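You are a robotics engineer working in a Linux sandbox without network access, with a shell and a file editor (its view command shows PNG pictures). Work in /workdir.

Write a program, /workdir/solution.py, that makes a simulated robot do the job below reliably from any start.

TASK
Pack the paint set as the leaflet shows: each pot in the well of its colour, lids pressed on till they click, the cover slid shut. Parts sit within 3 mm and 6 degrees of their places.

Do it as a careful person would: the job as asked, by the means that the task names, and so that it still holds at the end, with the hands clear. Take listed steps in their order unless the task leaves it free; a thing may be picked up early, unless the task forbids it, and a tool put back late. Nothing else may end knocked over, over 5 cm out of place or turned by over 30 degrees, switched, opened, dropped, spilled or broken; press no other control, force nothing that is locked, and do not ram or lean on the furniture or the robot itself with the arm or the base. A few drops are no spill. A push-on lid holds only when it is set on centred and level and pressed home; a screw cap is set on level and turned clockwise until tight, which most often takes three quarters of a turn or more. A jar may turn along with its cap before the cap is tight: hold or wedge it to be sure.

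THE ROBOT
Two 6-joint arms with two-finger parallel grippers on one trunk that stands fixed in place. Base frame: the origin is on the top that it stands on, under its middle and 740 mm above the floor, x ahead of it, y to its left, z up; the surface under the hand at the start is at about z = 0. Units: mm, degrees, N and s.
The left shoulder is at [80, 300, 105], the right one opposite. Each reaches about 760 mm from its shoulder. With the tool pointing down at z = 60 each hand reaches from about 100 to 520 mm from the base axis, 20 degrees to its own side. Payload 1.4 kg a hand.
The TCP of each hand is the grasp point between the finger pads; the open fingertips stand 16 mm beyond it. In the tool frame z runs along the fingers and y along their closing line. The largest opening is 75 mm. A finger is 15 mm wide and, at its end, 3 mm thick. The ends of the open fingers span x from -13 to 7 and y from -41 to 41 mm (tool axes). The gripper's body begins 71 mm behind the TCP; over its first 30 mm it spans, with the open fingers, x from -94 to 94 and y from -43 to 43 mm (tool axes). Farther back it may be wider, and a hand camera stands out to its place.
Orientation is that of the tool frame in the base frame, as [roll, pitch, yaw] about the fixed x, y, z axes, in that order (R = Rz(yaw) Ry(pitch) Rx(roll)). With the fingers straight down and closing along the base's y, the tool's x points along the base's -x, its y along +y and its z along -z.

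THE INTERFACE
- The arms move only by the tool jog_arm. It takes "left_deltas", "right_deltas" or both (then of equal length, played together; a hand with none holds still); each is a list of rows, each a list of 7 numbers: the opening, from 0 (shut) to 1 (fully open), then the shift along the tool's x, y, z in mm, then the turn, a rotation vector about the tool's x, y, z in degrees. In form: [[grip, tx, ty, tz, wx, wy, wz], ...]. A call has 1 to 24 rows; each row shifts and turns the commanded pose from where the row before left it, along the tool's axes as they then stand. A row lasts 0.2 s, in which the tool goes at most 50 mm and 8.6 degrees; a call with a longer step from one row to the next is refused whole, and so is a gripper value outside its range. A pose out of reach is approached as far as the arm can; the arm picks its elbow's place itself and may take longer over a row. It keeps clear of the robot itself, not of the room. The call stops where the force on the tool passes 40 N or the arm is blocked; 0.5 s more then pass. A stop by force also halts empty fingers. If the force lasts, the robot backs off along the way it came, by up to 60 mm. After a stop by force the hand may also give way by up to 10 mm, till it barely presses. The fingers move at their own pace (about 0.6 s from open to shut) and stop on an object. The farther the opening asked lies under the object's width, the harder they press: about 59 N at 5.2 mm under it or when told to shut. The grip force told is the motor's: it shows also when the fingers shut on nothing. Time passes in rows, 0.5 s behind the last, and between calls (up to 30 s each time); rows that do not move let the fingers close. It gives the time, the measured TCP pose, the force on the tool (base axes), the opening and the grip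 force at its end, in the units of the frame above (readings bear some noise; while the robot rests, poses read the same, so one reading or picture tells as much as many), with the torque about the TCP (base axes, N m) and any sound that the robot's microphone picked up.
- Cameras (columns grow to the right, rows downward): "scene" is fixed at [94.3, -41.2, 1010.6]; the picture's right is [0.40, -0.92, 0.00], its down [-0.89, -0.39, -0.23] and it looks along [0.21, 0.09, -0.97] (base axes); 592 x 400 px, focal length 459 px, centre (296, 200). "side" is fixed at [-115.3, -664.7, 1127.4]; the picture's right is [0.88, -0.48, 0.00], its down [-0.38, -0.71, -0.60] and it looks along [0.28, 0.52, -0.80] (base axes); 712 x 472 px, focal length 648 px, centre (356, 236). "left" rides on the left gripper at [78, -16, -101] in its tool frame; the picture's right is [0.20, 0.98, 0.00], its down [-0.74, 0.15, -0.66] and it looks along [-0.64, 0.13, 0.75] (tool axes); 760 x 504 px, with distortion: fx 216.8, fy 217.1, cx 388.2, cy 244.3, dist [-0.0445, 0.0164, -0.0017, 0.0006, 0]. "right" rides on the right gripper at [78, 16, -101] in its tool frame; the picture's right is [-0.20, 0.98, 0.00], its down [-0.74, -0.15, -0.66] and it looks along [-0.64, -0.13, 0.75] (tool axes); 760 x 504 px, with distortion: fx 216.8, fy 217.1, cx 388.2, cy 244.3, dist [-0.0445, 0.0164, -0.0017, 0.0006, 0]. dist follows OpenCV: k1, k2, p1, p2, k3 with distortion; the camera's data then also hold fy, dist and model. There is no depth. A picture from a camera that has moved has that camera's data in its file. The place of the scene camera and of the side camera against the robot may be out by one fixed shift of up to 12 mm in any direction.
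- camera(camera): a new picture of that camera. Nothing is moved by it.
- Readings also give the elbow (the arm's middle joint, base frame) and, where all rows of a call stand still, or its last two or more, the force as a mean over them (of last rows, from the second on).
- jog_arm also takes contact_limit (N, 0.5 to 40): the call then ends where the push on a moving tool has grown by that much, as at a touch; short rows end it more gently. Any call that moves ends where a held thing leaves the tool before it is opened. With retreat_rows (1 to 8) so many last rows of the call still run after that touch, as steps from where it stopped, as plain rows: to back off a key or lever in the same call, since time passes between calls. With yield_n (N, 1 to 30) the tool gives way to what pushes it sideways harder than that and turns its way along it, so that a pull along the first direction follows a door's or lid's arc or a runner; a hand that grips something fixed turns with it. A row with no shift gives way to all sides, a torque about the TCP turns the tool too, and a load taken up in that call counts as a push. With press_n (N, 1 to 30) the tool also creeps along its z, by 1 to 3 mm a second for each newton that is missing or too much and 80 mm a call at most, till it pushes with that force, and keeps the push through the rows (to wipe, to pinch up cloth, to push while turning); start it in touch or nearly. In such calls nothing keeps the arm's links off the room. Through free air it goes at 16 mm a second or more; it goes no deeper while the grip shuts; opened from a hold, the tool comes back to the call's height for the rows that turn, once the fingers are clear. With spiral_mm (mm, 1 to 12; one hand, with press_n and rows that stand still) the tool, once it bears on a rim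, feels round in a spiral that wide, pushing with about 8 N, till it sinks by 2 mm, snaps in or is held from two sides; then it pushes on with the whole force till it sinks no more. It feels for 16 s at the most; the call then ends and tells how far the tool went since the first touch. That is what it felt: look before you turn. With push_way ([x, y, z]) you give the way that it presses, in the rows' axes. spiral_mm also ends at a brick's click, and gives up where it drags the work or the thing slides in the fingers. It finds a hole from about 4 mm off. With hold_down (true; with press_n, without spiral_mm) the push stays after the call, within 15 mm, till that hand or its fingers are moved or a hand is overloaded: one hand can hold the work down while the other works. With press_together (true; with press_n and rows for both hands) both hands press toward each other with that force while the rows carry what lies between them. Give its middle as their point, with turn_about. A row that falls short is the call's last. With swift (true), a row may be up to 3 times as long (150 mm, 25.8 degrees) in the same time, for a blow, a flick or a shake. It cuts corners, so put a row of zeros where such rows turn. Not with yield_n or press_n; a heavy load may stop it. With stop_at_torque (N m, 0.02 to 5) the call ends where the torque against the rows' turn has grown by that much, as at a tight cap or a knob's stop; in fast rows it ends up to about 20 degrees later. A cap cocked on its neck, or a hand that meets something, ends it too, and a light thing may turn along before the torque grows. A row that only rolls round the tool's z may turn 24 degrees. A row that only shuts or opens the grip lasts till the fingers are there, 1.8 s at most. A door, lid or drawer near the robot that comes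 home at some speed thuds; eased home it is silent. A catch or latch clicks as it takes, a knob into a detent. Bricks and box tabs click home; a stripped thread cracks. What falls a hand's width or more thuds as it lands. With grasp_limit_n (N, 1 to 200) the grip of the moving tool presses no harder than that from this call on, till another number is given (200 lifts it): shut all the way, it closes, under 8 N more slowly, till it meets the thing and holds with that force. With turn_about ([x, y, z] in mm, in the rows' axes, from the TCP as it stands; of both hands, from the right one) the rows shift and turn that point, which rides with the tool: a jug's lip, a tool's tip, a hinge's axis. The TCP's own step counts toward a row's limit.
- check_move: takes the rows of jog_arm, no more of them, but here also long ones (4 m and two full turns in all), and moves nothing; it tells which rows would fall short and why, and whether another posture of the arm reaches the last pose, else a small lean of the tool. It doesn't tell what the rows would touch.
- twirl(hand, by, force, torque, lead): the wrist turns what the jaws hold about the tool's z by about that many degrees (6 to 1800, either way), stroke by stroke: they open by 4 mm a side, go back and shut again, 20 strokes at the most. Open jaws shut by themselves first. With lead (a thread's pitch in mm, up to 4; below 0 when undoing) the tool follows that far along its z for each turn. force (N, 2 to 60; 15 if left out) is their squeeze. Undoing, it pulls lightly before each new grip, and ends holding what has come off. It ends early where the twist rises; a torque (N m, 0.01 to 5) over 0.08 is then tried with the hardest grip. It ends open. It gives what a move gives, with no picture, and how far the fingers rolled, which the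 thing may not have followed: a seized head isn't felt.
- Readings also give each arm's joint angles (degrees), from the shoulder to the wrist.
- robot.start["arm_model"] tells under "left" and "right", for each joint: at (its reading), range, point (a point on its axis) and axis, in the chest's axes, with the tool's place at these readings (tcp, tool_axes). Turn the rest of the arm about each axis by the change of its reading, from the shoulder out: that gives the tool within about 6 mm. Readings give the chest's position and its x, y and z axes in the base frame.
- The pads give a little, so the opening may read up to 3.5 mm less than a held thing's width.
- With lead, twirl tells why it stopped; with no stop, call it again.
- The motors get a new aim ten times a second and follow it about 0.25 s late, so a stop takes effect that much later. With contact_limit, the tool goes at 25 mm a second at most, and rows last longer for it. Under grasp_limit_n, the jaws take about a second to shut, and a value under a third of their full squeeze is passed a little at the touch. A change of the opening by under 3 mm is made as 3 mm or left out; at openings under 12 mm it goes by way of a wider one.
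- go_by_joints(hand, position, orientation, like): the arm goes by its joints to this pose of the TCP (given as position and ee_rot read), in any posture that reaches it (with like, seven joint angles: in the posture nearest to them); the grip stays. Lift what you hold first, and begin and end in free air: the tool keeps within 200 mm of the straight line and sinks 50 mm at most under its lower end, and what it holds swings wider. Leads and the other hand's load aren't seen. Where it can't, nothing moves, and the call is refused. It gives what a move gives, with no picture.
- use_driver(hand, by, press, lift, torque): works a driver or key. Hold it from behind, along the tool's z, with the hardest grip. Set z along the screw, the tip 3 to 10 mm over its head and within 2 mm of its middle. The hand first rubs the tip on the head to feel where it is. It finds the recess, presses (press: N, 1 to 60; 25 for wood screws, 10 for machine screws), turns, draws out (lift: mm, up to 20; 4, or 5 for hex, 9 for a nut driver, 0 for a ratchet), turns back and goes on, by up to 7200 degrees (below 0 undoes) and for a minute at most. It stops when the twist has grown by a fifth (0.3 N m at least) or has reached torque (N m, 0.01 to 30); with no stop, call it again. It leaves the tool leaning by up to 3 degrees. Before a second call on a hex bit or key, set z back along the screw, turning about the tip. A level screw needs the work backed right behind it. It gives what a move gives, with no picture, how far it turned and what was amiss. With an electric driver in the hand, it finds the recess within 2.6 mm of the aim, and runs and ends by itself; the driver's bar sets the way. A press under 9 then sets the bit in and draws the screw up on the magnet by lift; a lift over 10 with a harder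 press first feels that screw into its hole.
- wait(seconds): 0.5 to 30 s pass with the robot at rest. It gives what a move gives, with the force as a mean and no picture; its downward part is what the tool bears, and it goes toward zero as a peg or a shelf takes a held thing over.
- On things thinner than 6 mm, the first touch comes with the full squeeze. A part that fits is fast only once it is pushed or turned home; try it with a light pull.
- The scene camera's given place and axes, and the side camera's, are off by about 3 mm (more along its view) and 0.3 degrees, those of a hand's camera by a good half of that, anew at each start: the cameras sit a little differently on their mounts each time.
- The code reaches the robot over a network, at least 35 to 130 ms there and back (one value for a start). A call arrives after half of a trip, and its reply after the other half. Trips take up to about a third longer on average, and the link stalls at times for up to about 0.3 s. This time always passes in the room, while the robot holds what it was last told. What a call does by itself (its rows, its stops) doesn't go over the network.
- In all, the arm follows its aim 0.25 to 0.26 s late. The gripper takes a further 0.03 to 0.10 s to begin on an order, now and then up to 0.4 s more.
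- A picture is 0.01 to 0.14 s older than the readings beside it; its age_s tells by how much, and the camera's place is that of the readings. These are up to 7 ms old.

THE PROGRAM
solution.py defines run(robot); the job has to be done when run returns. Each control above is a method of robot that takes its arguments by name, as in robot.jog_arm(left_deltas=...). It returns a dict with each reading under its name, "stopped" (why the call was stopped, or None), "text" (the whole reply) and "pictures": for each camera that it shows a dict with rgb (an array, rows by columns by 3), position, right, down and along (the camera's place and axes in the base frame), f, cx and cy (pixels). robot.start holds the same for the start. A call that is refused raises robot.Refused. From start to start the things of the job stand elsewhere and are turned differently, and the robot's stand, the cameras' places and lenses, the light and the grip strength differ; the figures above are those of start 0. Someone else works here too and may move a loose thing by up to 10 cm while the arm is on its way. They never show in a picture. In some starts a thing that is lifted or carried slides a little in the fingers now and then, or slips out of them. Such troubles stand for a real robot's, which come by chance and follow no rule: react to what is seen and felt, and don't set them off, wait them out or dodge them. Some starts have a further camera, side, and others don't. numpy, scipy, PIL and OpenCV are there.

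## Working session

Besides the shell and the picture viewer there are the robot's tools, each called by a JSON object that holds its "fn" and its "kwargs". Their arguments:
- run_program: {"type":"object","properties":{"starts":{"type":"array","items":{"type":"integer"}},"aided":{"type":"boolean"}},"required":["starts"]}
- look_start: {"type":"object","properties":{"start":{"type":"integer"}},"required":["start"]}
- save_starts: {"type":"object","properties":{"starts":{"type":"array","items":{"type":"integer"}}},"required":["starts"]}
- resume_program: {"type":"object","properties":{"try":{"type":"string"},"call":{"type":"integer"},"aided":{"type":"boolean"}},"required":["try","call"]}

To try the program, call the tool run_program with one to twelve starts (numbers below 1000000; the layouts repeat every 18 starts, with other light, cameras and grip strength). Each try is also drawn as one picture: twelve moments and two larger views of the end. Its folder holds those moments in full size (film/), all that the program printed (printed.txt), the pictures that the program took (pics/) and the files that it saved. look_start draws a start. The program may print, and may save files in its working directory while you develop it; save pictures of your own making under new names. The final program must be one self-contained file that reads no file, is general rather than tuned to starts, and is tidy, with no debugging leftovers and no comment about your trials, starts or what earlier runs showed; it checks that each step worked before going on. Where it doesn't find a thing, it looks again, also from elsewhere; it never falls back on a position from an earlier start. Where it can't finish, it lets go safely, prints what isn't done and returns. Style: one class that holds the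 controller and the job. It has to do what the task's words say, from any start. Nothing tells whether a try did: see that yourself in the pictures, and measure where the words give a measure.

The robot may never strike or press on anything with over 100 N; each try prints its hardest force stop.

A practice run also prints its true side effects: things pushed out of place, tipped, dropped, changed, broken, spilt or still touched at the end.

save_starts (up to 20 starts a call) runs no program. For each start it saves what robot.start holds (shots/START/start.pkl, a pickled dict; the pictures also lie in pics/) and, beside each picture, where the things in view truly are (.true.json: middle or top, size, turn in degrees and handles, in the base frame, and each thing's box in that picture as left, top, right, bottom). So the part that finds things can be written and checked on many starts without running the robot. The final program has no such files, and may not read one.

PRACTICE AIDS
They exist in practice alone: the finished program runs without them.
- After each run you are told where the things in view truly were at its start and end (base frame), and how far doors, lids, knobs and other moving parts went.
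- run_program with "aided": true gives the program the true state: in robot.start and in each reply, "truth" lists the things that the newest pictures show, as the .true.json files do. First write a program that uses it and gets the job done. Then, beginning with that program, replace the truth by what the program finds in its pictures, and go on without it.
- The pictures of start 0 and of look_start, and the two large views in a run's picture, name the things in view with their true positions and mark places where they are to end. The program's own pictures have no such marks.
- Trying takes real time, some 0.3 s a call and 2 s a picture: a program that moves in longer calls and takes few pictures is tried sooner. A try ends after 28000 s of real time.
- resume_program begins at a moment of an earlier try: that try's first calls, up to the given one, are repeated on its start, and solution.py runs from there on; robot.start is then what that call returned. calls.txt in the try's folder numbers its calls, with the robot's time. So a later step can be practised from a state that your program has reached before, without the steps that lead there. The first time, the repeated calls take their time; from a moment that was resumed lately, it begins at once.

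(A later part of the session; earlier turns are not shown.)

```bash
cd /workdir; tail -c +29001 src/p4_robot.py | head -c 29500
```

```text
 1))
        side, hold = np.unravel_index(values.argmax(), values.shape)
        return Record(thing=thing, value=values.max(), arm=self.arms[side], hold=hold, goal=None,
                      stance=takes[side, :, hold].argmax(), way=puts[side, :, hold].argmax())

    def free_places(self, thing, centre, movable=()):
        """Poses on the table with room for a thing: first those near centre, with few of the movable things in the way."""
        step = 25 if thing is self.case else 35
        poses = at(*grid(range(60, 500, step), range(-750, 450, step), [0], range(0, thing.shape.period or 1, 15)).T)
        crowded = lambda blocks: clearance(apply(poses, footprint(thing.shape)), blocks, 25).min(1) < 18
        poses = poses[~crowded(self.taken_room(thing, *movable))]
        cost = gap(poses, centre) + np.abs(wrap(yaw_of(poses) - yaw_of(centre))) * (thing is self.case)
        return poses[np.argsort(cost + sum(150 * crowded([block_of(t.shape, t.pose)]) for t in movable))]

    def plan_shift(self, thing, places, use):
        """A plan to set a thing down at one of some places; use rates a place, and may stop at a given lower bound."""
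        takes = self.table_merits(thing, levelled(thing.pose))
        best, most = self.best_plan(thing, takes, 0 * takes), self.best_plan(thing, takes, takes).value
        for pose in places:
            if best.value >= 0.85 * min(0.75, most):
                break
            plan = self.best_plan(thing, takes, self.table_merits(thing, pose))
            if plan.value > best.value:
                plan.value, plan.goal = min(plan.value, use(pose, best.value)), stances(thing, pose)[plan.way]
                best = max(best, plan, key=lambda entry: entry.value)
        return best

    def plan_righting(self, pot):
        """A plan to stand a fallen pot up, or else to lay it so that this can be done."""
        places, suited = self.free_places(pot, pot.pose)[:600], is_steep(RIGHTED @ pot.holds)
        rate = lambda pose, _: self.table_merits(pot, pose)[..., suited].max()
        now = rate(levelled(pot.pose), 0)
        relay = self.plan_shift(pot, places, rate) if now < TIGHT else None
        return relay if relay and relay.value > 1.5 * now else self.plan_shift(pot, places @ RIGHTED, lambda pose, _: 1.0)

    def plan_part(self, part):
        """A plan to bring a part home, or else to a place from where that can be done."""
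        if part.fallen:
            return self.plan_righting(part)
        puts = self.case_merits(part, self.case.pose, self.obstacles(part), part.holds)
        direct = lambda pose: self.best_plan(part, self.table_merits(part, pose), puts)
        plan = direct(levelled(self.place_of(part), part.seat[2, 3] if part.holder else 0))
        if plan.value < TIGHT and part.kind != "divider" and puts.max() > 1.5 * plan.value:
            relay = self.plan_shift(part, self.free_places(part, (part.pose + self.case.pose) / 2)[:1000], lambda pose, _: direct(pose).value)
            return relay if relay.value > 1.5 * plan.value else plan
        return plan

    def access(self, part, thing, pose):
        """How well a part can be taken with another thing at a pose, as a share of how well it can without."""
        stood, values = thing.pose, []
        for thing.pose in (pose, None):
            values.append(self.table_merits(part, self.place_of(part)).max() + 1e-3)
        thing.pose = stood
        return min(1.0, values[0] / values[1])

    def plan_room(self, part, value):
        """If a small neighbour keeps the hands from a part: a plan to move it away that beats a value."""
        for thing in self.standing(part):
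            if thing.kind in SMALL and not thing.holder and self.access(part, thing, thing.pose) < 0.4:
                plan = self.plan_shift(thing, self.free_places(thing, thing.pose)[:300],
                                       lambda pose, _: self.access(part, thing, pose))
                if plan.value > 1.5 * value:
                    return plan
        return None

    def plan_case(self, parts):
        """If some of the parts cannot be brought home: a plan to move the case, or a thing that is in its way."""
        loose = [part for part in self.standing() if not part.holder and part.kind not in ("case", "rack")]
        fixed, order = self.obstacles(self.case, *loose), list(parts)
        takes = {part.name: self.table_merits(part, self.place_of(part)) for part in parts if part.holder}

        def use(pose, bound):
            least, solids = 1.0, fixed + moved(pose, self.case.shape.solids)
            for part in order:
                puts = self.case_merits(part, pose, solids, part.holds)
                least = min(least, self.best_plan(part, takes.get(part.name, puts), puts).value)
                if least <= bound:
                    order.sort(key=lambda other: other is not part)
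                    return least
            return min(least, self.access(parts[0], self.case, pose))

        now = use(levelled(self.case.pose), 0.0)
        if now >= TIGHT:
            return None
        movable = [part for part in loose if part.kind in SMALL]
        plan = self.plan_shift(self.case, self.free_places(self.case, self.case.pose, movable)[:1000], use)
        if plan.value <= 1.5 * now:
            return None
        apart = lambda t, pose: clearance(apply(plan.goal, footprint(self.case.shape)), [block_of(t.shape, pose)]).min()
        for thing in movable:
            if apart(thing, thing.pose) < 17:
                return self.plan_shift(thing, self.free_places(thing, thing.pose), lambda pose, _: apart(thing, pose) > 35)
        return plan

    # ------------------------------------------------------------ handling

    def pick(self, plan):
        """Takes a thing up; gives False if it turns out to stand elsewhere than the plan supposed."""
        arm, thing = plan.arm, plan.thing
        hold, measured = thing.holds[plan.hold] @ thing.asides[plan.hold], thing.holder or thing
        if thing.holder:
            thing.seat = stances(thing, thing.seat)[plan.stance]
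        else:
            thing.pose = stances(thing, levelled(thing.pose))[plan.stance]
        arm.width, heading = thing.openings[plan.hold], yaw_of(self.place_of(thing))
        self.travel(arm, hover(self.place_of(thing) @ hold, CRUISE))
        if self.measure(self.look(arm), measured, 10) > 16:
            return False
        if not thing.holder:
            thing.pose = min(stances(thing, thing.pose), key=lambda pose: abs(wrap(yaw_of(pose) - heading)))
        self.glide(arm, hover(self.place_of(thing) @ hold, 12))
        before = self.place_of(thing)
        if not self.seek(self.look(arm), measured, 2.5):
            raise RuntimeError(f"the {thing.name} cannot be seen between the fingers")
        if gap(self.place_of(thing), before) > 7:
            self.glide(arm, hover(self.tool(arm), CRUISE - 12))
            return False
        self.glide(arm, self.place_of(thing) @ hold, pace=6, touching=True)
        offset = inv(self.tool(arm)) @ self.place_of(thing) @ hold
        self.set_fingers(arm, 0, grasp_limit_n=thing.squeeze)
        arm.load, arm.hold, thing.holder, thing.pose = thing, plan.hold, None, self.place_of(thing)
        arm.in_hand = arm.taken = arm.slid = motion(six_of(offset) * (1, 0, 1, 0, 1, 0)) @ inv(thing.holds[plan.hold])
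        self.check_hold(arm)
        self.glide(arm, hover(self.tool(arm), 12), hover(self.tool(arm), CRUISE), pace=18)
        self.check_hold(arm)
        self.watch_load(self.look(arm))
        if np.array_equal(arm.slid, arm.taken):
            arm.taken = arm.slid = arm.in_hand
        return True

    def holds(self, arm):
        return bool(arm.load) and -4 < self.opening(arm) - arm.load.widths[arm.hold] < 3 and self.opening(arm) > 1.5

    def check_hold(self, arm):
        if not self.holds(arm):
            raise RuntimeError(f"the {arm.load.name} is not in the fingers")

    def watch_load(self, view, blockers=()):
        """Measures how the load sits in the fingers: as it was taken, unless it clearly has slid or slides anew."""
        arm, shape, fits = view.arm, self.shape(view.arm.load), []

        def fit_at(seat, shift=0.6, swing=0.25):
            spread = spread_at(seat, spread_of(shift, 0.4, shift, 0.3, swing, 0.25))
            return fit_edges(view, shape, view.tool @ seat, spread, blockers)

        if arm.load.kind == "brush":  # few of its edges tell how it lies lengthwise
            slip = at(slip_along(view, shape, view.tool @ arm.slid, blockers))
            if fit_at(arm.slid @ slip).score > fit_at(arm.slid).score + 2:
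                arm.taken, arm.slid = arm.taken @ slip, arm.slid @ slip
        for seat, shift, swing, doubt in ((arm.taken, 0.6, 0.25, 0), (arm.slid, 0.6, 0.25, 8),
                                          (arm.slid, 3, 4, 21), (arm.slid, 6, 12, 30)):
            fit = fit_at(seat, shift, swing)
            fits.append((max(fit.score, 0) - doubt, inv(view.tool) @ fit.pose, shift > 1))
        _, arm.in_hand, anew = max(fits, key=lambda entry: entry[0])
        if anew:
            arm.slid = arm.in_hand

    def watch(self, arm, error=3):
        """Measures the case and the load in one picture, and tells how far the case lay from where it was believed."""
        self.check_hold(arm)
        view = self.look(arm)
        shift = self.measure(view, self.case, error)
        self.watch_load(view, moved(self.case.pose, self.shape(self.case).solids))
        return shift

    def aim(self, arm, place):
        """The tool pose that has the load at a pose in the case."""
        return self.case.pose @ place @ inv(arm.in_hand)

    def miss(self, arm, place):
        """How the load stands against a pose in the case, in mm and degrees."""
        return six_of(inv(self.aim(arm, place) @ arm.in_hand) @ self.tool(arm) @ arm.in_hand)

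    def bring(self, arm, *places, pace=15.0):
        """Moves the load through poses in the case, in free air, and looks."""
        self.glide(arm, *self.aim(arm, np.array(places)), pace=pace)
        return self.watch(arm)

    def push(self, arm, *places, pace=4.0):
        """Aims the load at poses in the case; the soft arm turns what it cannot go into a light push."""
        self.glide(arm, *self.aim(arm, np.array(places)), pace=pace, touching=True)

    def press(self, arm, place, newtons):
        """Presses the load straight down at a pose in the case, leading each joint by the torque that it has to give."""
        angles = self.angles_for(arm, at(*arm.trim) @ self.aim(arm, place))
        heights = (tool_pose(arm.links, angles + np.eye(7, 6, -1) * 0.01) @ arm.in_hand)[:, 2, 3] / 1000
        lead = np.degrees(newtons * (heights[0] - heights[1:]) / np.radians(0.01) / STIFFNESS)
        lead += np.clip(lead, -FRICTION, FRICTION)
        self.drive(arm, [angles + 0.85 * lead, angles + lead])

    def wiggle(self, arm, place, along, across, twist):
        phase, size = np.arange(1, 25) * np.pi / 3, np.interp(np.arange(24), (0, 8, 14, 23), (0.3, 1, 1, 0))
        ways = at(along * size * np.cos(phase), across * size * np.sin(phase), 0, twist * size * np.sin(1.25 * phase + 1))
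        self.follow(arm, self.aim(arm, place @ ways), touching=True)

    def is_home(self, arm, home):
        self.watch(arm)
        miss = np.abs(self.miss(arm, home))
        return miss[2] < 2.5 and miss[:2].max() < 3.5 and miss[3:5].max() < 4

    def loosen(self, arm):
        """Takes the push off the arm and opens the fingers a little."""
        self.drive(arm, [self.angles(arm)])
        self.set_fingers(arm, max(12, self.opening(arm) + 8))

    def release(self, arm, seat=None):
        """Leaves the load on the table, or at a seat in the case, and draws back."""
        self.loosen(arm)
        thing, arm.load = arm.load, None
        thing.pose = self.tool(arm) @ arm.in_hand
        if seat is not None:
            thing.holder, thing.seat = self.case, seat
        self.glide(arm, (hover if seat is None else raised)(self.tool(arm), max(CRUISE - thing.pose[2, 3], 35)))

    def set_down(self, arm, goal):
        """Stands the load on the table."""
        thing, tool = arm.load, goal @ inv(arm.in_hand)
        self.travel(arm, hover(tool, CRUISE))
        self.check_hold(arm)
        self.glide(arm, hover(tool, 12), touching=True)
        self.glide(arm, raised(tool, -7), pace=4, touching=True)
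        self.release(arm)
        if tilt_of(goal) > 45:
            thing.pose = goal @ inv(RIGHTED)
            turn_over(thing)
        thing.pose = levelled(thing.pose)

    def put_aside(self, arm):
        """Stands the load on a free spot nearby: as it sits in the fingers, or failing that as it was taken."""
        for arm.in_hand in (arm.in_hand, arm.taken):
            held, best = Record(**vars(arm.load)), (0.0, None)
            held.holds, held.asides, held.openings = inv(arm.in_hand)[None], np.eye(4), self.opening(arm) + 8
            for pose in self.free_places(arm.load, self.tool(arm))[:500]:
                merits = self.table_merits(held, pose)[arm.side, :, 0]
                best = max(best, (merits.max(), stances(held, pose)[merits.argmax()]), key=lambda entry: entry[0])
                if best[0] > 0.5:
                    break
            if best[0] > 0:
                return self.set_down(arm, best[1])
        raise RuntimeError(f"there is no free spot for the {arm.load.name}")

    # ------------------------------------------------------------ the steps

    def approach(self, arm):
        """Carries the load over its home, and gives the way in."""
        way, shift = 0, np.inf
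        for _ in range(5):
            merits = self.case_merits(arm.load, self.case.pose, self.obstacles(), inv(arm.in_hand)[None])[arm.side, :, 0]
            if shift < 12 and merits[way] > 0.6 * merits.max():
                return arm.load.ways[way]
            if merits.max() <= 0:
                break
            way = merits.argmax()
            self.travel(arm, self.aim(arm, arm.load.ways[way, 0]))
            shift = self.watch(arm, 8)
        raise RuntimeError(f"the {arm.load.name} cannot be brought over its place")

    def fit_divider(self, arm, way):
        """Feels for the slots with a light push, and presses the divider down once both its ends are in."""
        _, askew, straight, home = way
        self.bring(arm, raised(askew, 20), askew, straight, pace=10)
        aim = home
        for _ in range(4):
            self.push(arm, raised(aim, 23), raised(aim, 14))
            aim = aim @ at(0, -np.clip(self.miss(arm, home)[1], -1.5, 1.5))
            for size in (3, 5, 8, 0):
                self.watch(arm)
                higher_end = apply(motion(self.miss(arm, home)), [arm.load.shape.low, arm.load.shape.high * (1, 1, 0)])[:, 2].max()
                if higher_end < 17:
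                    self.push(arm, raised(home, -4), pace=5)
                    if self.miss(arm, home)[2] > 1:
                        self.wiggle(arm, raised(home, -4), 3, 3, 0)
                    if self.is_home(arm, home):
                        return True
                    break
                if size:
                    self.wiggle(arm, raised(aim, 13.5), 0, size, 0.3 * size)
            self.push(arm, raised(home, self.miss(arm, home)[2] + 3), straight, pace=6)
            self.watch(arm, 8)
        return False

    def seat_pot(self, arm, way):
        """Lowers a pot into its well; one that seems to stay up feels the floor beside the well to learn its height."""
        _, near, home = way
        for attempt in range(5):
            if attempt % 2:
                floor = at(0, -6, FLOOR - WELL_FLOOR) @ way[-1]
                self.bring(arm, raised(floor, 30), raised(floor, 8))
                self.push(arm, raised(floor, -3))
                self.watch(arm)
                home = way[-1] @ at(*np.clip(self.miss(arm, floor)[2], -2, 5) * np.array([-0.7, 0, 1]))
            self.bring(arm, raised(home, 36), near @ inv(way[-1]) @ home)
            if self.miss(arm, home)[2] > 21:
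                continue
            self.push(arm, raised(home, -3))
            for size in (3, 4.5):
                if self.miss(arm, home)[2] > 2.5:
                    self.wiggle(arm, raised(home, 1), size, size, 0)
                    self.push(arm, raised(home, -3))
            if self.is_home(arm, home):
                return True
        return False

    def lay_brush(self, arm, way):
        """Lowers the brush into its notches; nothing guides it lengthwise, so it is laid again till it lies right."""
        _, near, home = way
        aim = home
        self.bring(arm, raised(home, 36), near)
        for allowed in (1.2, 1.4, 1.6, 1.9, 2.2, 2.5):
            if self.miss(arm, home)[2] < 21:
                self.push(arm, raised(aim, -3))
                if self.is_home(arm, home) and abs(self.miss(arm, home)[0]) < allowed:
                    return True
                aim = aim @ at(-0.6 * np.clip(self.miss(arm, home)[0], -3, 3))
            self.bring(arm, near, pace=6)
        return False

    def press_lid(self, arm, way):
        """Hooks the tilted lid's low edge behind the pot's neck, lays it level and presses till it clicks."""
        _, tilted, home = way
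        tilt = six_of(inv(home) @ tilted)[4]
        place = lambda x, z, share: home @ at(x * np.sign(tilt), 0, z) @ turn(1, share * tilt)
        self.clicked = False
        for lift in (1.5, 3, 0):
            self.bring(arm, place(4, 19, 1))
            if abs(self.miss(arm, home)[1]) > 1.6:
                self.bring(arm, place(4, 17, 1))
            self.push(arm, place(4, 3, 1))
            z = self.miss(arm, home)[2]
            self.push(arm, place(4, z + lift, 1), place(-5, z + lift - 1, 1), place(-3, z - 4, 0.6), place(0, z - 8, 0))
            if self.miss(arm, home)[2] < np.clip(z - 1, 3.5, 6.5):
                for newtons in (5, 10, 15, 19, 23, 27):
                    if not self.clicked:
                        self.press(arm, home, newtons)
            if self.clicked:
                return True
            self.push(arm, raised(home, 22), pace=8)
        return False

    def in_grooves(self, arm):
        """Whether the hand has the cover with its nose under the lips of the case."""
        out, aside, up = self.miss(arm, arm.load.ways[0, -1])[:3]
        return arm.load.kind == "cover" and -20 < out < 142 and abs(aside) < 15 and up < 6

    def watch_cover(self, arm):
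        """Measures the case and the cover, and tells whether the cover leaves enough of the case in sight for that."""
        view = self.look(arm)
        seen = self.seek(view, self.case, 8)
        self.watch_load(view, moved(self.case.pose, self.shape(self.case).solids))
        return seen

    def slide_cover(self, arm, way):
        """Hooks the rolled cover's nose between the rails, lays it level and leads it under the lips."""
        home = way[-1]
        place = lambda x, y, z, dip, roll=0: home @ at(x, y, z) @ turn(1, -dip) @ turn(0, -roll)
        for side in (1, -1, 1, -1, 1):
            self.bring(arm, place(SLIDE, -4 * side, 14, -1, 5 * side))
            self.push(arm, place(SLIDE, -4 * side, 4, -1, 5 * side), place(SLIDE, 5 * side, 4, -1, 5 * side),
                      place(SLIDE, 4 * side, -1, 0), place(SLIDE, 2 * side, -1, 1))
            self.watch(arm)
            if self.miss(arm, home)[2] < 3.5:
                self.push(arm, place(SLIDE - 3, side, -1.5, 1), place(148, 0, -1.5, 1), place(120, 0, -1, 0.3), pace=6)
                self.watch_cover(arm)
                if self.in_grooves(arm):
                    return self.shut_cover(arm, home)
                self.push(arm, place(SLIDE + 5, 0, 0, 0), pace=8)
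        return False

    def shut_cover(self, arm, home):
        """Pushes the cover home with the fingers loosely round its knob, so that it cannot bind."""
        self.loosen(arm)
        arm.in_hand = arm.taken = arm.slid = arm.in_hand @ at((self.opening(arm) - arm.load.widths[arm.hold]) / 2, 0, -3)
        self.push(arm, home @ at(self.miss(arm, home)[0]))
        for out in (50, -6, -9, -12, -15):
            self.push(arm, home @ at(out), pace=7)
            if self.watch_cover(arm) and out < 0 and self.miss(arm, home)[0] < 1.5:
                return True
        return False

    def insert(self, arm):
        part, way = arm.load, self.approach(arm)
        steps = {"divider": self.fit_divider, "pot": self.seat_pot, "brush": self.lay_brush,
                 "lid": self.press_lid, "cover": self.slide_cover}
        if not steps[part.kind](arm, way):
            raise RuntimeError(f"the {part.name} does not go into its place")
        self.release(arm, way[-1])

    def carry_out(self, plan):
        """Picks a thing up and brings it to the plan's goal on the table, or else home."""
        if plan.value <= 0:
            self.lost = True
            raise RuntimeError(f"no arm can bring the {plan.thing.name} to its place")
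        ready = plan.arm.calibrated
        self.engage(plan.arm)
        self.failures.append(plan)
        if ready and self.pick(plan):
            if plan.goal is None:
                self.insert(plan.arm)
            else:
                self.set_down(plan.arm, plan.goal)
        self.failures.pop()

    def recover(self):
        """Gets the working arm clear after a step has failed, and leaves what it holds on the table."""
        arm = self.working
        if arm is None:
            return
        if arm.load and arm.load.kind == "cover" and self.in_grooves(arm):
            self.release(arm, inv(self.case.pose) @ self.tool(arm) @ arm.in_hand)
        if arm.load and not self.holds(arm):
            arm.load, self.lost = None, True
        tool = self.tool(arm)
        rise = np.clip(100 - tool[2, 3], 5, 70)
        goals = np.array([raised(tool, rise), hover(tool, rise), at(*0.06 * (arm.links.base - tool[:2, 3]), rise) @ tool])
        angles = self.angles_for(arm, goals)
        margins = np.minimum(np.nan_to_num(body_gap(arm.links, angles)), 3 * room(arm.links, angles))
        self.glide(arm, goals[np.minimum(margins, 8).argmax()], pace=8, touching=True)
        self.settle(arm)
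        if arm.load:
            self.put_aside(arm)

    def next_plan(self, part):
        """What to do next to get a part home."""
        if self.lost:
            self.survey()
            self.lost = False
        for thing in (self.case, part):
            if self.place_of(thing) is None:
                self.lost = True
                raise RuntimeError(f"the {thing.name} is nowhere to be seen")
        plan, rest = self.plan_part(part), [other for other in self.parts if other.holder is not self.case]
        if plan.value < TIGHT:
            alike = [other for other in rest if other.kind == part.kind]
            return self.plan_room(part, plan.value) or self.plan_case(rest) or self.plan_case(alike) or plan
        return self.plan_case(rest) or plan if part is self.parts[0] else plan

    def is_packed(self, part):
        return part.holder is self.case and gap(part.seat, part.ways[0, -1]) < 3

    def pack(self, part):
        """Brings one part home, trying again after each mishap."""
        self.failures, mishaps, troubled = [], 0, False
        for _ in range(20):
            try:
                if troubled:
                    self.recover()
                    troubled = False
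                if part.holder is self.case or mishaps > 4:
                    break
                self.carry_out(self.next_plan(part))
            except RuntimeError as error:
                mishaps, troubled = mishaps + 1, True
                print(f"{part.name}: {error}")
                if mishaps > 7:
                    break
        return self.is_packed(part)

    def prepare(self):
        """Finds the things, and learns how the cameras and the arm nearest to the case are off."""
        for arm in self.arms:
            self.settle(arm)
        self.survey()
        self.lost = False
        if self.case.pose is None or self.rack.pose is None:
            raise RuntimeError("the case or the rack is nowhere to be seen")
        self.engage(min(self.arms, key=lambda arm: np.linalg.norm(self.case.pose[:2, 3] - arm.links.base)))
        self.align_overview()

    def work(self):
        try:
            self.prepare()
            for part in self.parts:
                if not self.pack(part):
                    break
            if self.working and self.tool(self.working)[2, 3] > 75:
                self.park(self.working)
        except (RuntimeError, self.robot.Refused) as error:
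            print(error)
        left = [part.name for part in self.parts if not self.is_packed(part)]
        print("Not done: " + ", ".join(left) if left else "The paint set is packed.")


def run(robot):
    Packer(robot).work()
```

```bash
cd /workdir; tail -c +58501 src/p4_robot.py
```

```text
(no output)
```

```bash
cd /workdir; cat src/p0_head.py src/p2_shapes.py; cat w/dev3.py
```

```text
"""Packs the paint set: dividers, pots, brush, lids and cover, in the leaflet's order."""
from types import SimpleNamespace as Record

import cv2
import numpy as np
from scipy.ndimage import median_filter
from scipy.optimize import least_squares
from scipy.spatial import ConvexHull
from scipy.spatial.transform import Rotation


# ---------------------------------------------------------------- shapes

TABLE, WHITE, DARK, WOOD, BROWN, ORANGE, RED, YELLOW, GREEN, BLUE, PURPLE, OTHER, UNSEEN, AROUND = range(14)
PAINTS = {"red": RED, "yellow": YELLOW, "green": GREEN, "blue": BLUE}
FLOOR, WELL_FLOOR, LEDGE, SHELF, RIM = 10.0, 4.0, 29.0, 44.0, 53.0
WELL_X, WELL_Y = (-64.5, -21.5, 21.5, 64.5), 20.0
SLOT_X, SLOT_Y = (-43.0, 0.0, 43.0), -16.0
BRUSH_Y = -37.0


def solid(corners, colour=DARK):
    """Convex body; a face is a row of outward normal and offset."""
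    corners = np.asarray(corners, float)
    return Record(corners=corners, faces=np.unique(ConvexHull(corners).equations.round(6), axis=0), colour=colour)


def box(xs, ys, zs, colour=WOOD):
    return solid(grid(xs, ys, zs), colour)


def circle(radius, z, count=14):
    return apply(turn(2, np.arange(count) * 360 / count), [[radius, 0, z]])[:, 0]


def lathed(colour, *outline):
    """Round body about z, from pairs of radius and height."""
    return solid(np.vstack([circle(radius, z) for radius, z in outline]), colour)


def drum(radius, low, high, colour):
    return lathed(colour, (radius, low), (radius, high))


def moved(pose, solids):
    back = inv(pose)
    return [Record(corners=apply(pose, s.corners), faces=s.faces @ back, colour=s.colour) for s in solids]


def line(*corners, step=4.0):
    """Edge samples along a polyline: rows of a point, the stretch it stands for, and a radius (0 for a sharp edge)."""
    rows = []
    for a, b in zip(np.array(corners[:-1], float), np.array(corners[1:], float)):
        length = np.linalg.norm(b - a)
        count = max(2, round(length / step))
        rows += [[*(a + (b - a) * (k + 0.5) / count), *(b - a) / count, 0.0] for k in range(count)]
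    return np.array(rows)


def ring(radius, z, count=36):
    points = circle(radius, z, count)
    return np.column_stack([points, np.cross([0, 0, 2 * np.pi / count], points), np.zeros(count)])


def flanks(radius, low, high, step=2.5):
    """Samples of the two outlines of a cylinder about z, which depend on where it is seen from."""
    rows = line((0, 0, low), (0, 0, high), step=step)
    return np.vstack([rows + np.eye(7)[6] * side * radius for side in (-1, 1)])


def moved_edges(pose, edges):
    return np.column_stack([apply(pose, edges[:, :3]), edges[:, 3:6] @ pose[:3, :3].T, edges[:, 6]])


def shape_of(solids, edges, colour, period):
    """A model: period is the turn in degrees after which it looks the same, 0 for a round thing."""
    corners = np.vstack([s.corners for s in solids])
    return Record(solids=solids, edges=np.vstack(edges), colour=colour, period=period,
                  low=corners.min(0), high=corners.max(0))


def laid(shape, height, middle=0.0):
    """A round shape on its side: its axis runs along x at a height."""
    pose = at(-middle, 0, height) @ turn(1, 90)
    return shape_of(moved(pose, shape.solids), [moved_edges(pose, shape.edges)], shape.colour, 360)


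def case_shape():
    """The case: x points to its open end and y to the side of the wells."""
    solids = [box((-88, 88), (-58, 58), (0, FLOOR)), box((-95, -88), (-65, 65), (0, RIM)),
              box((88, 95), (-62, 62), (0, SHELF))]
    edges = [line((66, -65, RIM), (-95, -65, RIM), (-95, 65, RIM), (66, 65, RIM), (66, 57.8, RIM), (-87.8, 57.8, RIM),
                  (-87.8, -57.8, RIM), (66, -57.8, RIM), (66, -65, RIM)),
             line((66, -57.8, SHELF), (87.85, -57.8, SHELF), (87.85, 57.8, SHELF), (66, 57.8, SHELF)),
             line((95, -60, SHELF), (95, 60, SHELF)),
             line((-95, -65, 0), (95, -65, 0), (95, 65, 0), (-95, 65, 0), (-95, -65, 0), step=8)]
    for s in (-1, 1):
        solids += [box((-95, 66), (s * 58, s * 65), (0, RIM)), box((66, 95), (s * 58, s * 62), (0, SHELF)),
                   box((66, 95), (s * 62, s * 65), (0, 49)), box((-88, 88), (s * 55, s * 58), (0, LEDGE)),
                   box((s * 85, s * 88), (-58, 58), (0, LEDGE))]
        edges += [line((68, s * y, 49.1), (95, s * y, 49.1)) for y in (62.1, 65)]
        edges += [line((s * 95, y, 2), (s * 95, y, SHELF), step=7) for y in (-65, 65)]
        for z in (FLOOR, LEDGE):
            edges += [line((x - 17, s * 54.9, z), (x + 17, s * 54.9, z), step=6) for x in WELL_X]
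            edges += [line((s * 84.9, a, z), (s * 84.9, b, z), step=6) for a, b in ((-50, -20), (-12, 50))]
        for side in (-2.3, 2.3):
            edges += [line((x + side, s * 54.9, 12), (x + side, s * 54.9, 27)) for x in SLOT_X]
            edges += [line((s * 84.9, SLOT_Y + side, 12), (s * 84.9, SLOT_Y + side, 27))]
    for x, colour in zip(WELL_X, PAINTS.values()):
        solids += moved(at(x, WELL_Y), [drum(15, FLOOR - 1, FLOOR + 0.1, colour)])
        edges += [moved_edges(at(x, WELL_Y), ring(15.7, FLOOR, 24))]
    return shape_of(solids, edges, WOOD, 360)


def divider_shape(half, notches, colour):
    """A strip along x; a notch in its top is given by its middle and its half width."""
    stops = [-half] + [x + s * wide for x, wide in notches for s in (-1, 1)] + [half]
    solids = [box(span, (-2, 2), (0, 11 if k % 2 else 22), colour) for k, span in enumerate(zip(stops, stops[1:]))]
    edges = [line((s * half, y, 2), (s * half, y, 22), step=2) for s in (-1, 1) for y in (-2.1, 2.1)]
    for a, b in zip(stops[::2], stops[1::2]):
        edges += [line((a, y, 22), (b, y, 22), step=3) for y in (-2.15, 2.15)]
        edges += [line((x, -1.5, 22), (x, 1.5, 22), step=0.7) for x in (a, b)]
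    return shape_of(solids, edges, colour, 180 if len(notches) > 1 else 360)


def rack_shape():
    """The plate that holds the dividers; its origin lies under the long one."""
    outline = line((-97, -116, 10), (97, -116, 10), (97, 12, 10), (-97, 12, 10), (-97, -116, 10), step=5)
    return shape_of([box((-97, 97), (-116, 12), (0, 10), BROWN)], [outline], BROWN, 360)


def pot_shape(colour):
    solids = [drum(14.8, 0, 24.2, colour), drum(13.9, 24.2, 30.6, WHITE), drum(12.3, 30.6, 31.4, colour)]
    edges = [ring(14.6, 0.5), ring(13.85, 24.25), ring(12.25, 31.4), flanks(14.7, 3, 22, 3.5)]
    return shape_of(solids, edges, colour, 0)


def lid_shape():
    return shape_of([drum(16, 0, 10, WHITE)], [ring(16.05, 0), ring(16.05, 10, 48), flanks(16, 1, 9)], WHITE, 0)


def brush_shape():
    """The brush lies along x with its bristles ahead."""
    solids = [lathed(PURPLE, (4.2, -76), (6, -73), (6, 30)), drum(5.7, 30, 52, OTHER),
              lathed(WOOD, (5.7, 52), (6, 60), (2.2, 76))]
    edges = [flanks(6, -72, 50, 3), ring(4.2, -76, 20), ring(6, 30, 20), ring(5.8, 52.1, 20), ring(2.2, 76, 10)]
    return laid(shape_of(solids, edges, PURPLE, 0), 6)


def cover_shape():
    solids = [box((-93, 93), (-61, 61), (0, 3.8)), box((-6.2, 6.2), (-20, 20), (3.8, 19))]
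    canopy = [(-50 + 31 * np.cos(a), 11 + 24 * np.sin(a), z) for a in np.linspace(0, np.pi, 7) for z in (3, 3.9)]
    solids += [solid(apply(at(yaw=yaw), canopy), RED) for yaw in (0, 180)]
    edges = [line(*[(x * a, y * b, z) for a, b in ((1, 1), (-1, 1), (-1, -1), (1, -1), (1, 1))], step=3)
             for x, y, z in ((93, 61, 3.8), (93, 61, 0), (6.4, 20.1, 19))]
    return shape_of(solids, edges, WOOD, 180)


def leaflet_shape():
    """The leaflet leans back from its foot, which runs along y."""
    corners = [(0, -212, 0), (0, 212, 0), (140, 212, 264), (140, -212, 264)]
    board = solid(corners + [(x + 3, y, z) for x, y, z in corners], WHITE)
    prop = solid(np.array(corners + [(200, -212, 0), (200, 212, 0)]) * (1, 0.9, 1), OTHER)
    return shape_of([board, *moved(at(2), [prop])], [line(*corners, corners[0], step=6)], WHITE, 360)


def bench_solids():
    """What stands round the rack, in its frame: the brush rest, the side table, and the other kit with its leaflet."""
    return [box((-124, -96), (-301, -203), (0, 4), OTHER), box((-124, -96), (-301, -290), (0, 21), OTHER),
            box((-124, -96), (-214, -203), (0, 21), OTHER), box((-500, 500), (-1400, -772), (0, 150), OTHER),
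            box((-125, 110), (125, 460), (0, 36), OTHER), box((-125, 110), (450, 900), (0, 125), OTHER),
            *moved(at(190, 310), leaflet_shape().solids)]


def stand_solids(bases):
    """The camera pole and the feet of the arms."""
    solids = [drum(48, 0, 70, OTHER), solid(np.vstack([circle(27, 60), circle(27, 600) - (180, 0, 0)]), OTHER)]
    for base in bases:
        solids += moved(at(*base), [box((-37, 37), (-101, 101), (0, 4), OTHER), drum(42, 0, 110, OTHER)])
    return solids


def arm_solids(frames):
    """Ample hulls of an arm's upper arm, forearm and hand."""
    shoulder, elbow, end, _, tool = frames
    knob = grid((-48, 48), (-48, 48), (-48, 48))
    hand = np.vstack([grid((-95, 105), (-60, 60), (-60, -140)), grid((-15, 10), (-45, 45), [16])])
    return [solid(np.vstack([apply(a, knob), apply(b, points)]), OTHER)
            for a, b, points in ((shoulder, elbow, knob), (elbow, end, knob), (end, tool, hand))]


def finger_shape(width):
    """The two fingers in the tool frame at an opening."""
    solids, edges = [], []
    for s in (-1, 1):
        y = s * width / 2
        solids += [solid([(x, y + s * thick, z) for z, xs, most in ((16, (-7, 7), 2.5), (-57, (-56, 7), 22))
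                          for x in xs for thick in (0, most)])]
        edges += [line((8, y + s * 1.2, 12), (6.4, y + s * 9.8, -22), step=2),
                  line((-9.5, y, 12), (-31.5, y, -22), step=2)]
    return shape_of(solids, edges, DARK, 360)


def hand_balls(links, width):
    """Centres in the tool frame and radii of balls that fill the fingers, palm, camera and wrist, at openings."""
    balls = [(x, s * thick / 2, z, thick / 2, s / 2)
             for z, back, thick in ((15, -6, 2.5), (8, -11, 3.5), (0, -17, 5), (-10, -23, 7), (-22, -30, 10), (-38, -38, 17))
             for x in np.linspace(back, 7 - thick / 2, 3) for s in (-1, 1)]
    balls += [(x, y, -80, 24, 0) for x in (-70, -40, -10) for y in (-38, 0, 38)]
    camera = ((45, 0, -115, 24), (82, 16, -115, 27), (100, 2, -96, 13), (98, 32, -96, 13))
    balls += [(x, -np.sign(links.base[1]) * y, z, radius, 0) for x, y, z, radius in camera]
    balls = np.array(balls + [(-44, 0, z, 46, 0) for z in (-125, -165, -205, -245)])
    return balls[:, :3] + np.multiply.outer(width, np.outer(balls[:, 4], (0, 1, 0))), balls[:, 3]


def block_of(shape, pose):
    """A block a little larger than a shape at a pose."""
    return moved(pose, [box(*zip(shape.low - 3, shape.high + (3, 3, 0)))])[0]


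def footprint(shape):
    """Points that fill a shape's outline just above the table."""
    return grid(*[np.linspace(a, b, int((b - a) / 35) + 2) for a, b in zip(shape.low[:2], shape.high[:2])], [3])


def joined(shape, parts):
    """A shape together with other shapes at poses in its frame."""
    solids = shape.solids + [s for other, pose in parts for s in moved(pose, other.solids)]
    edges = [shape.edges] + [moved_edges(pose, other.edges) for other, pose in parts]
    return shape_of(solids, edges, shape.colour, shape.period)


def entry_depths(eye, rays, solids, shrink=0.0):
    """For each solid and ray, how many ray lengths from the eye the ray enters it; infinity where it misses."""
    depths = np.full((len(solids) + 1, len(rays)), np.inf)
    for row, body in zip(depths, solids):
        rate = rays @ body.faces[:, :3].T + 1e-12
        crossing = -(body.faces @ [*eye, 1] + shrink) / rate
        enter, leave = np.where(rate < 0, crossing, 0).max(1), np.where(rate > 0, crossing, np.inf).min(1)
        row[enter < leave] = enter[enter < leave]
    return depths


def hidden(eye, points, solids):
    return entry_depths(eye, points - eye, solids, 0.3).min(0) < 1


def clearance(points, solids, within=40.0):
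    """Distance of points from the nearest solid, negative inside; capped at within."""
    flat = points.reshape(-1, 3)
    least = np.full(len(flat), within)
    for body in solids:
        near = np.flatnonzero(((flat > body.corners.min(0) - within) & (flat < body.corners.max(0) + within)).all(1))
        least[near] = np.minimum(least[near], (flat[near] @ body.faces[:, :3].T + body.faces[:, 3]).max(1))
    return least.reshape(points.shape[:-1])
import pickle,traceback,time,zlib,base64
np.set_printoptions(suppress=True,precision=1,linewidth=200)
LOG=[];MOVES=[];STATES={};VIEWS=[];CUR=Record(n=0,quiet=False)
_fit_edges=fit_edges
def fit_edges(view,shape,pose,spread,blockers=(),start=None):
    f=_fit_edges(view,shape,pose,spread,blockers,start)
    LOG.append(dict(n=CUR.n,pose=view.pose,tool=getattr(view,'tool',None),w=getattr(view,'w',None),shape=shape,prior=pose,spread=spread,blockers=blockers,start=start,fit=f))
    return f
_print=print; OUT=open('dev.txt','w')
def say(*a): _print(CUR.n,*a,file=OUT,flush=True)
def print(*a): _print(CUR.n,*a); say('>>',*a)
class Tap:
    def __init__(s,r): s.r=r; s.start=r.start; s.Refused=r.Refused
    def __getattr__(s,k):
        def f(**kw):
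            CUR.n+=1; r=getattr(s.r,k)(**kw)
            odd=[l for l in r['text'].split('\n') if l and not l.startswith(('clock','left_','right_','chest','heard')) and 'joints allow' not in l and k!='camera']
            if r.get('stopped') or odd or r.get('heard'):
                say('  !!',k,r.get('stopped'),r.get('heard'),odd)
            if 'truth' in r and k=='camera': CUR.truth=r['truth']
            return r
        return f
def P3(p): return None if p is None else np.array([*p[:3,3],yaw_of(p)]).round().astype(int)
class Dev(Packer):
    def jog(s,arm,steps,**o):
        Packer.jog(s,arm,steps,**o); MOVES.append(dict(n=CUR.n,h=arm.name,cmd=arm.command,o=o,r={k:v for k,v in s.reply.items() if k not in('pictures','truth')}))
    def mark(s,tag):
        d={k:v for k,v in s.__dict__.items() if k!='robot'}; d['reply']={k:v for k,v in s.reply.items() if k not in('pictures','truth')}
        STATES[CUR.n]=zlib.compress(pickle.dumps(d)); say('# mark',tag)
    def look(s,arm):
        v=Packer.look(s,arm); v.w=s.opening(arm); VIEWS.append(dict(n=CUR.n,pose=v.pose,hiding=v.hiding,tool=v.tool,w=v.w)); return v
    def look_from_above(s):
        v=Packer.look_from_above(s); VIEWS.append(dict(n=CUR.n,pose=v.pose,hiding=v.hiding)); return v
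    def locate(s,views,thing,least):
        r=Packer.locate(s,views,thing,least); say('  locate',thing.name,len(views),least,P3(thing.pose)); return r
    def calibrate(s,arm):
        Packer.calibrate(s,arm); say('calibrated',arm.name,arm.offsets,arm.shift,arm.lens[:3,3],sum(x.arm is arm for x in s.sightings))
    def align_overview(s):
        Packer.align_overview(s); say('shift',s.scene_shift[:2,3])
    def spot(s,view,thing,error,*a):
        b=thing.pose; n=len(LOG); f=Packer.spot(s,view,thing,error,*a); g=max((l['fit'] for l in LOG[n:]),key=lambda f:f.score)
        if not f or thing is not s.case or np.abs(six_of(inv(b)@g.pose)).max()>3: say('  spot',thing.name,'OK' if f else 'FAIL',g.count,round(g.share,2),six_of(inv(b)@g.pose),'z',g.pose[2,3].round(1))
        return f
    def watch_load(s,view,blockers=()):
        b=view.arm.taken; Packer.watch_load(s,view,blockers); F=[l['fit'] for l in LOG[-4:]]; k=int(np.argmax([f.score-d for f,d in zip(F,(0,8,21,30))])); f=F[k]
        s.lastload=(f.count,round(float(f.share),2),six_of(inv(b)@view.arm.in_hand),'SLID'*(k>0)+'k%d %s'%(k,np.array([g.score-F[0].score for g in F[1:]]).round()),'w',s.opening(view.arm))
        if not len(blockers): say('  load',*s.lastload)
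    def where(s,arm):
        w=arm.load.ways[:,-1]; m=[s.miss(arm,h) for h in w]; return min(m,key=lambda x:abs(x[5]))
    def watch(s,arm,*a):
        n=len(LOG); p=Packer.watch(s,arm,*a); g=LOG[n]['fit']; say('  watch',s.where(arm),'case',g.count,round(g.share,2),round(p,1),'| load',*s.lastload,'trim',arm.trim); return p
    def watch_cover(s,arm):
        r=Packer.watch_cover(s,arm); say('  watch cover',s.where(arm),r,'| load',*s.lastload); return r
    def push(s,arm,*a,**k):
        Packer.push(s,arm,*a,**k); say('  push',s.where(arm),'F',s.reply[arm.name+'_force'])
    def press(s,arm,*a):
        Packer.press(s,arm,*a); say('  push',s.where(arm),a[1],'N F',s.reply[arm.name+'_force'])
    def wiggle(s,arm,*a):
        Packer.wiggle(s,arm,*a); say('  wiggle',a[1:],s.where(arm),'F',s.reply[arm.name+'_force'])
    def carry_out(s,p):
        say('==',p.thing.name+' (fallen)'*p.thing.fallen,p.arm.name,'lean',LEANS[p.hold%len(LEANS)],'hold',p.hold//len(LEANS),'val %.2f'%p.value,'from',P3(s.place_of(p.thing)),'goal',P3(p.goal),'case',P3(s.case.pose))
        Packer.carry_out(s,p)
    def pack(s,part):
        if part.holder is s.case: return True
        s.mark(part.name); return Packer.pack(s,part)
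    def prepare(s):
        if not s.resumed: Packer.prepare(s)
def run(robot):
    t0=time.time()
    if 'STATE' in globals():
        s=Dev.__new__(Dev); s.__dict__.update(pickle.loads(zlib.decompress(base64.b64decode(STATE[1])))); s.robot=Tap(robot); CUR.n=STATE[0]; s.resumed=True
        s.feet=[moved(at(*arm.links.base), [FOOT])[0] for arm in s.arms]
        for t in (s.case,s.rack): t.otherwise=None; t.fallen=False
        for a,b in zip(s.parts,paint_set()): a.__dict__.update({k:v for k,v in b.__dict__.items() if k not in('pose','holder','seat')})
    else: s=Dev(Tap(robot)); s.resumed=False
    try: main(s)
    except Exception: print(traceback.format_exc())
    finally:
        pickle.dump(dict(log=LOG,moves=MOVES,states=STATES,views=VIEWS,sightings=s.sightings,arms=[(a.offsets,a.lens) for a in s.arms]),open('log.pkl','wb')); print('real %.0f'%(time.time()-t0))
def main(s): s.work()
```

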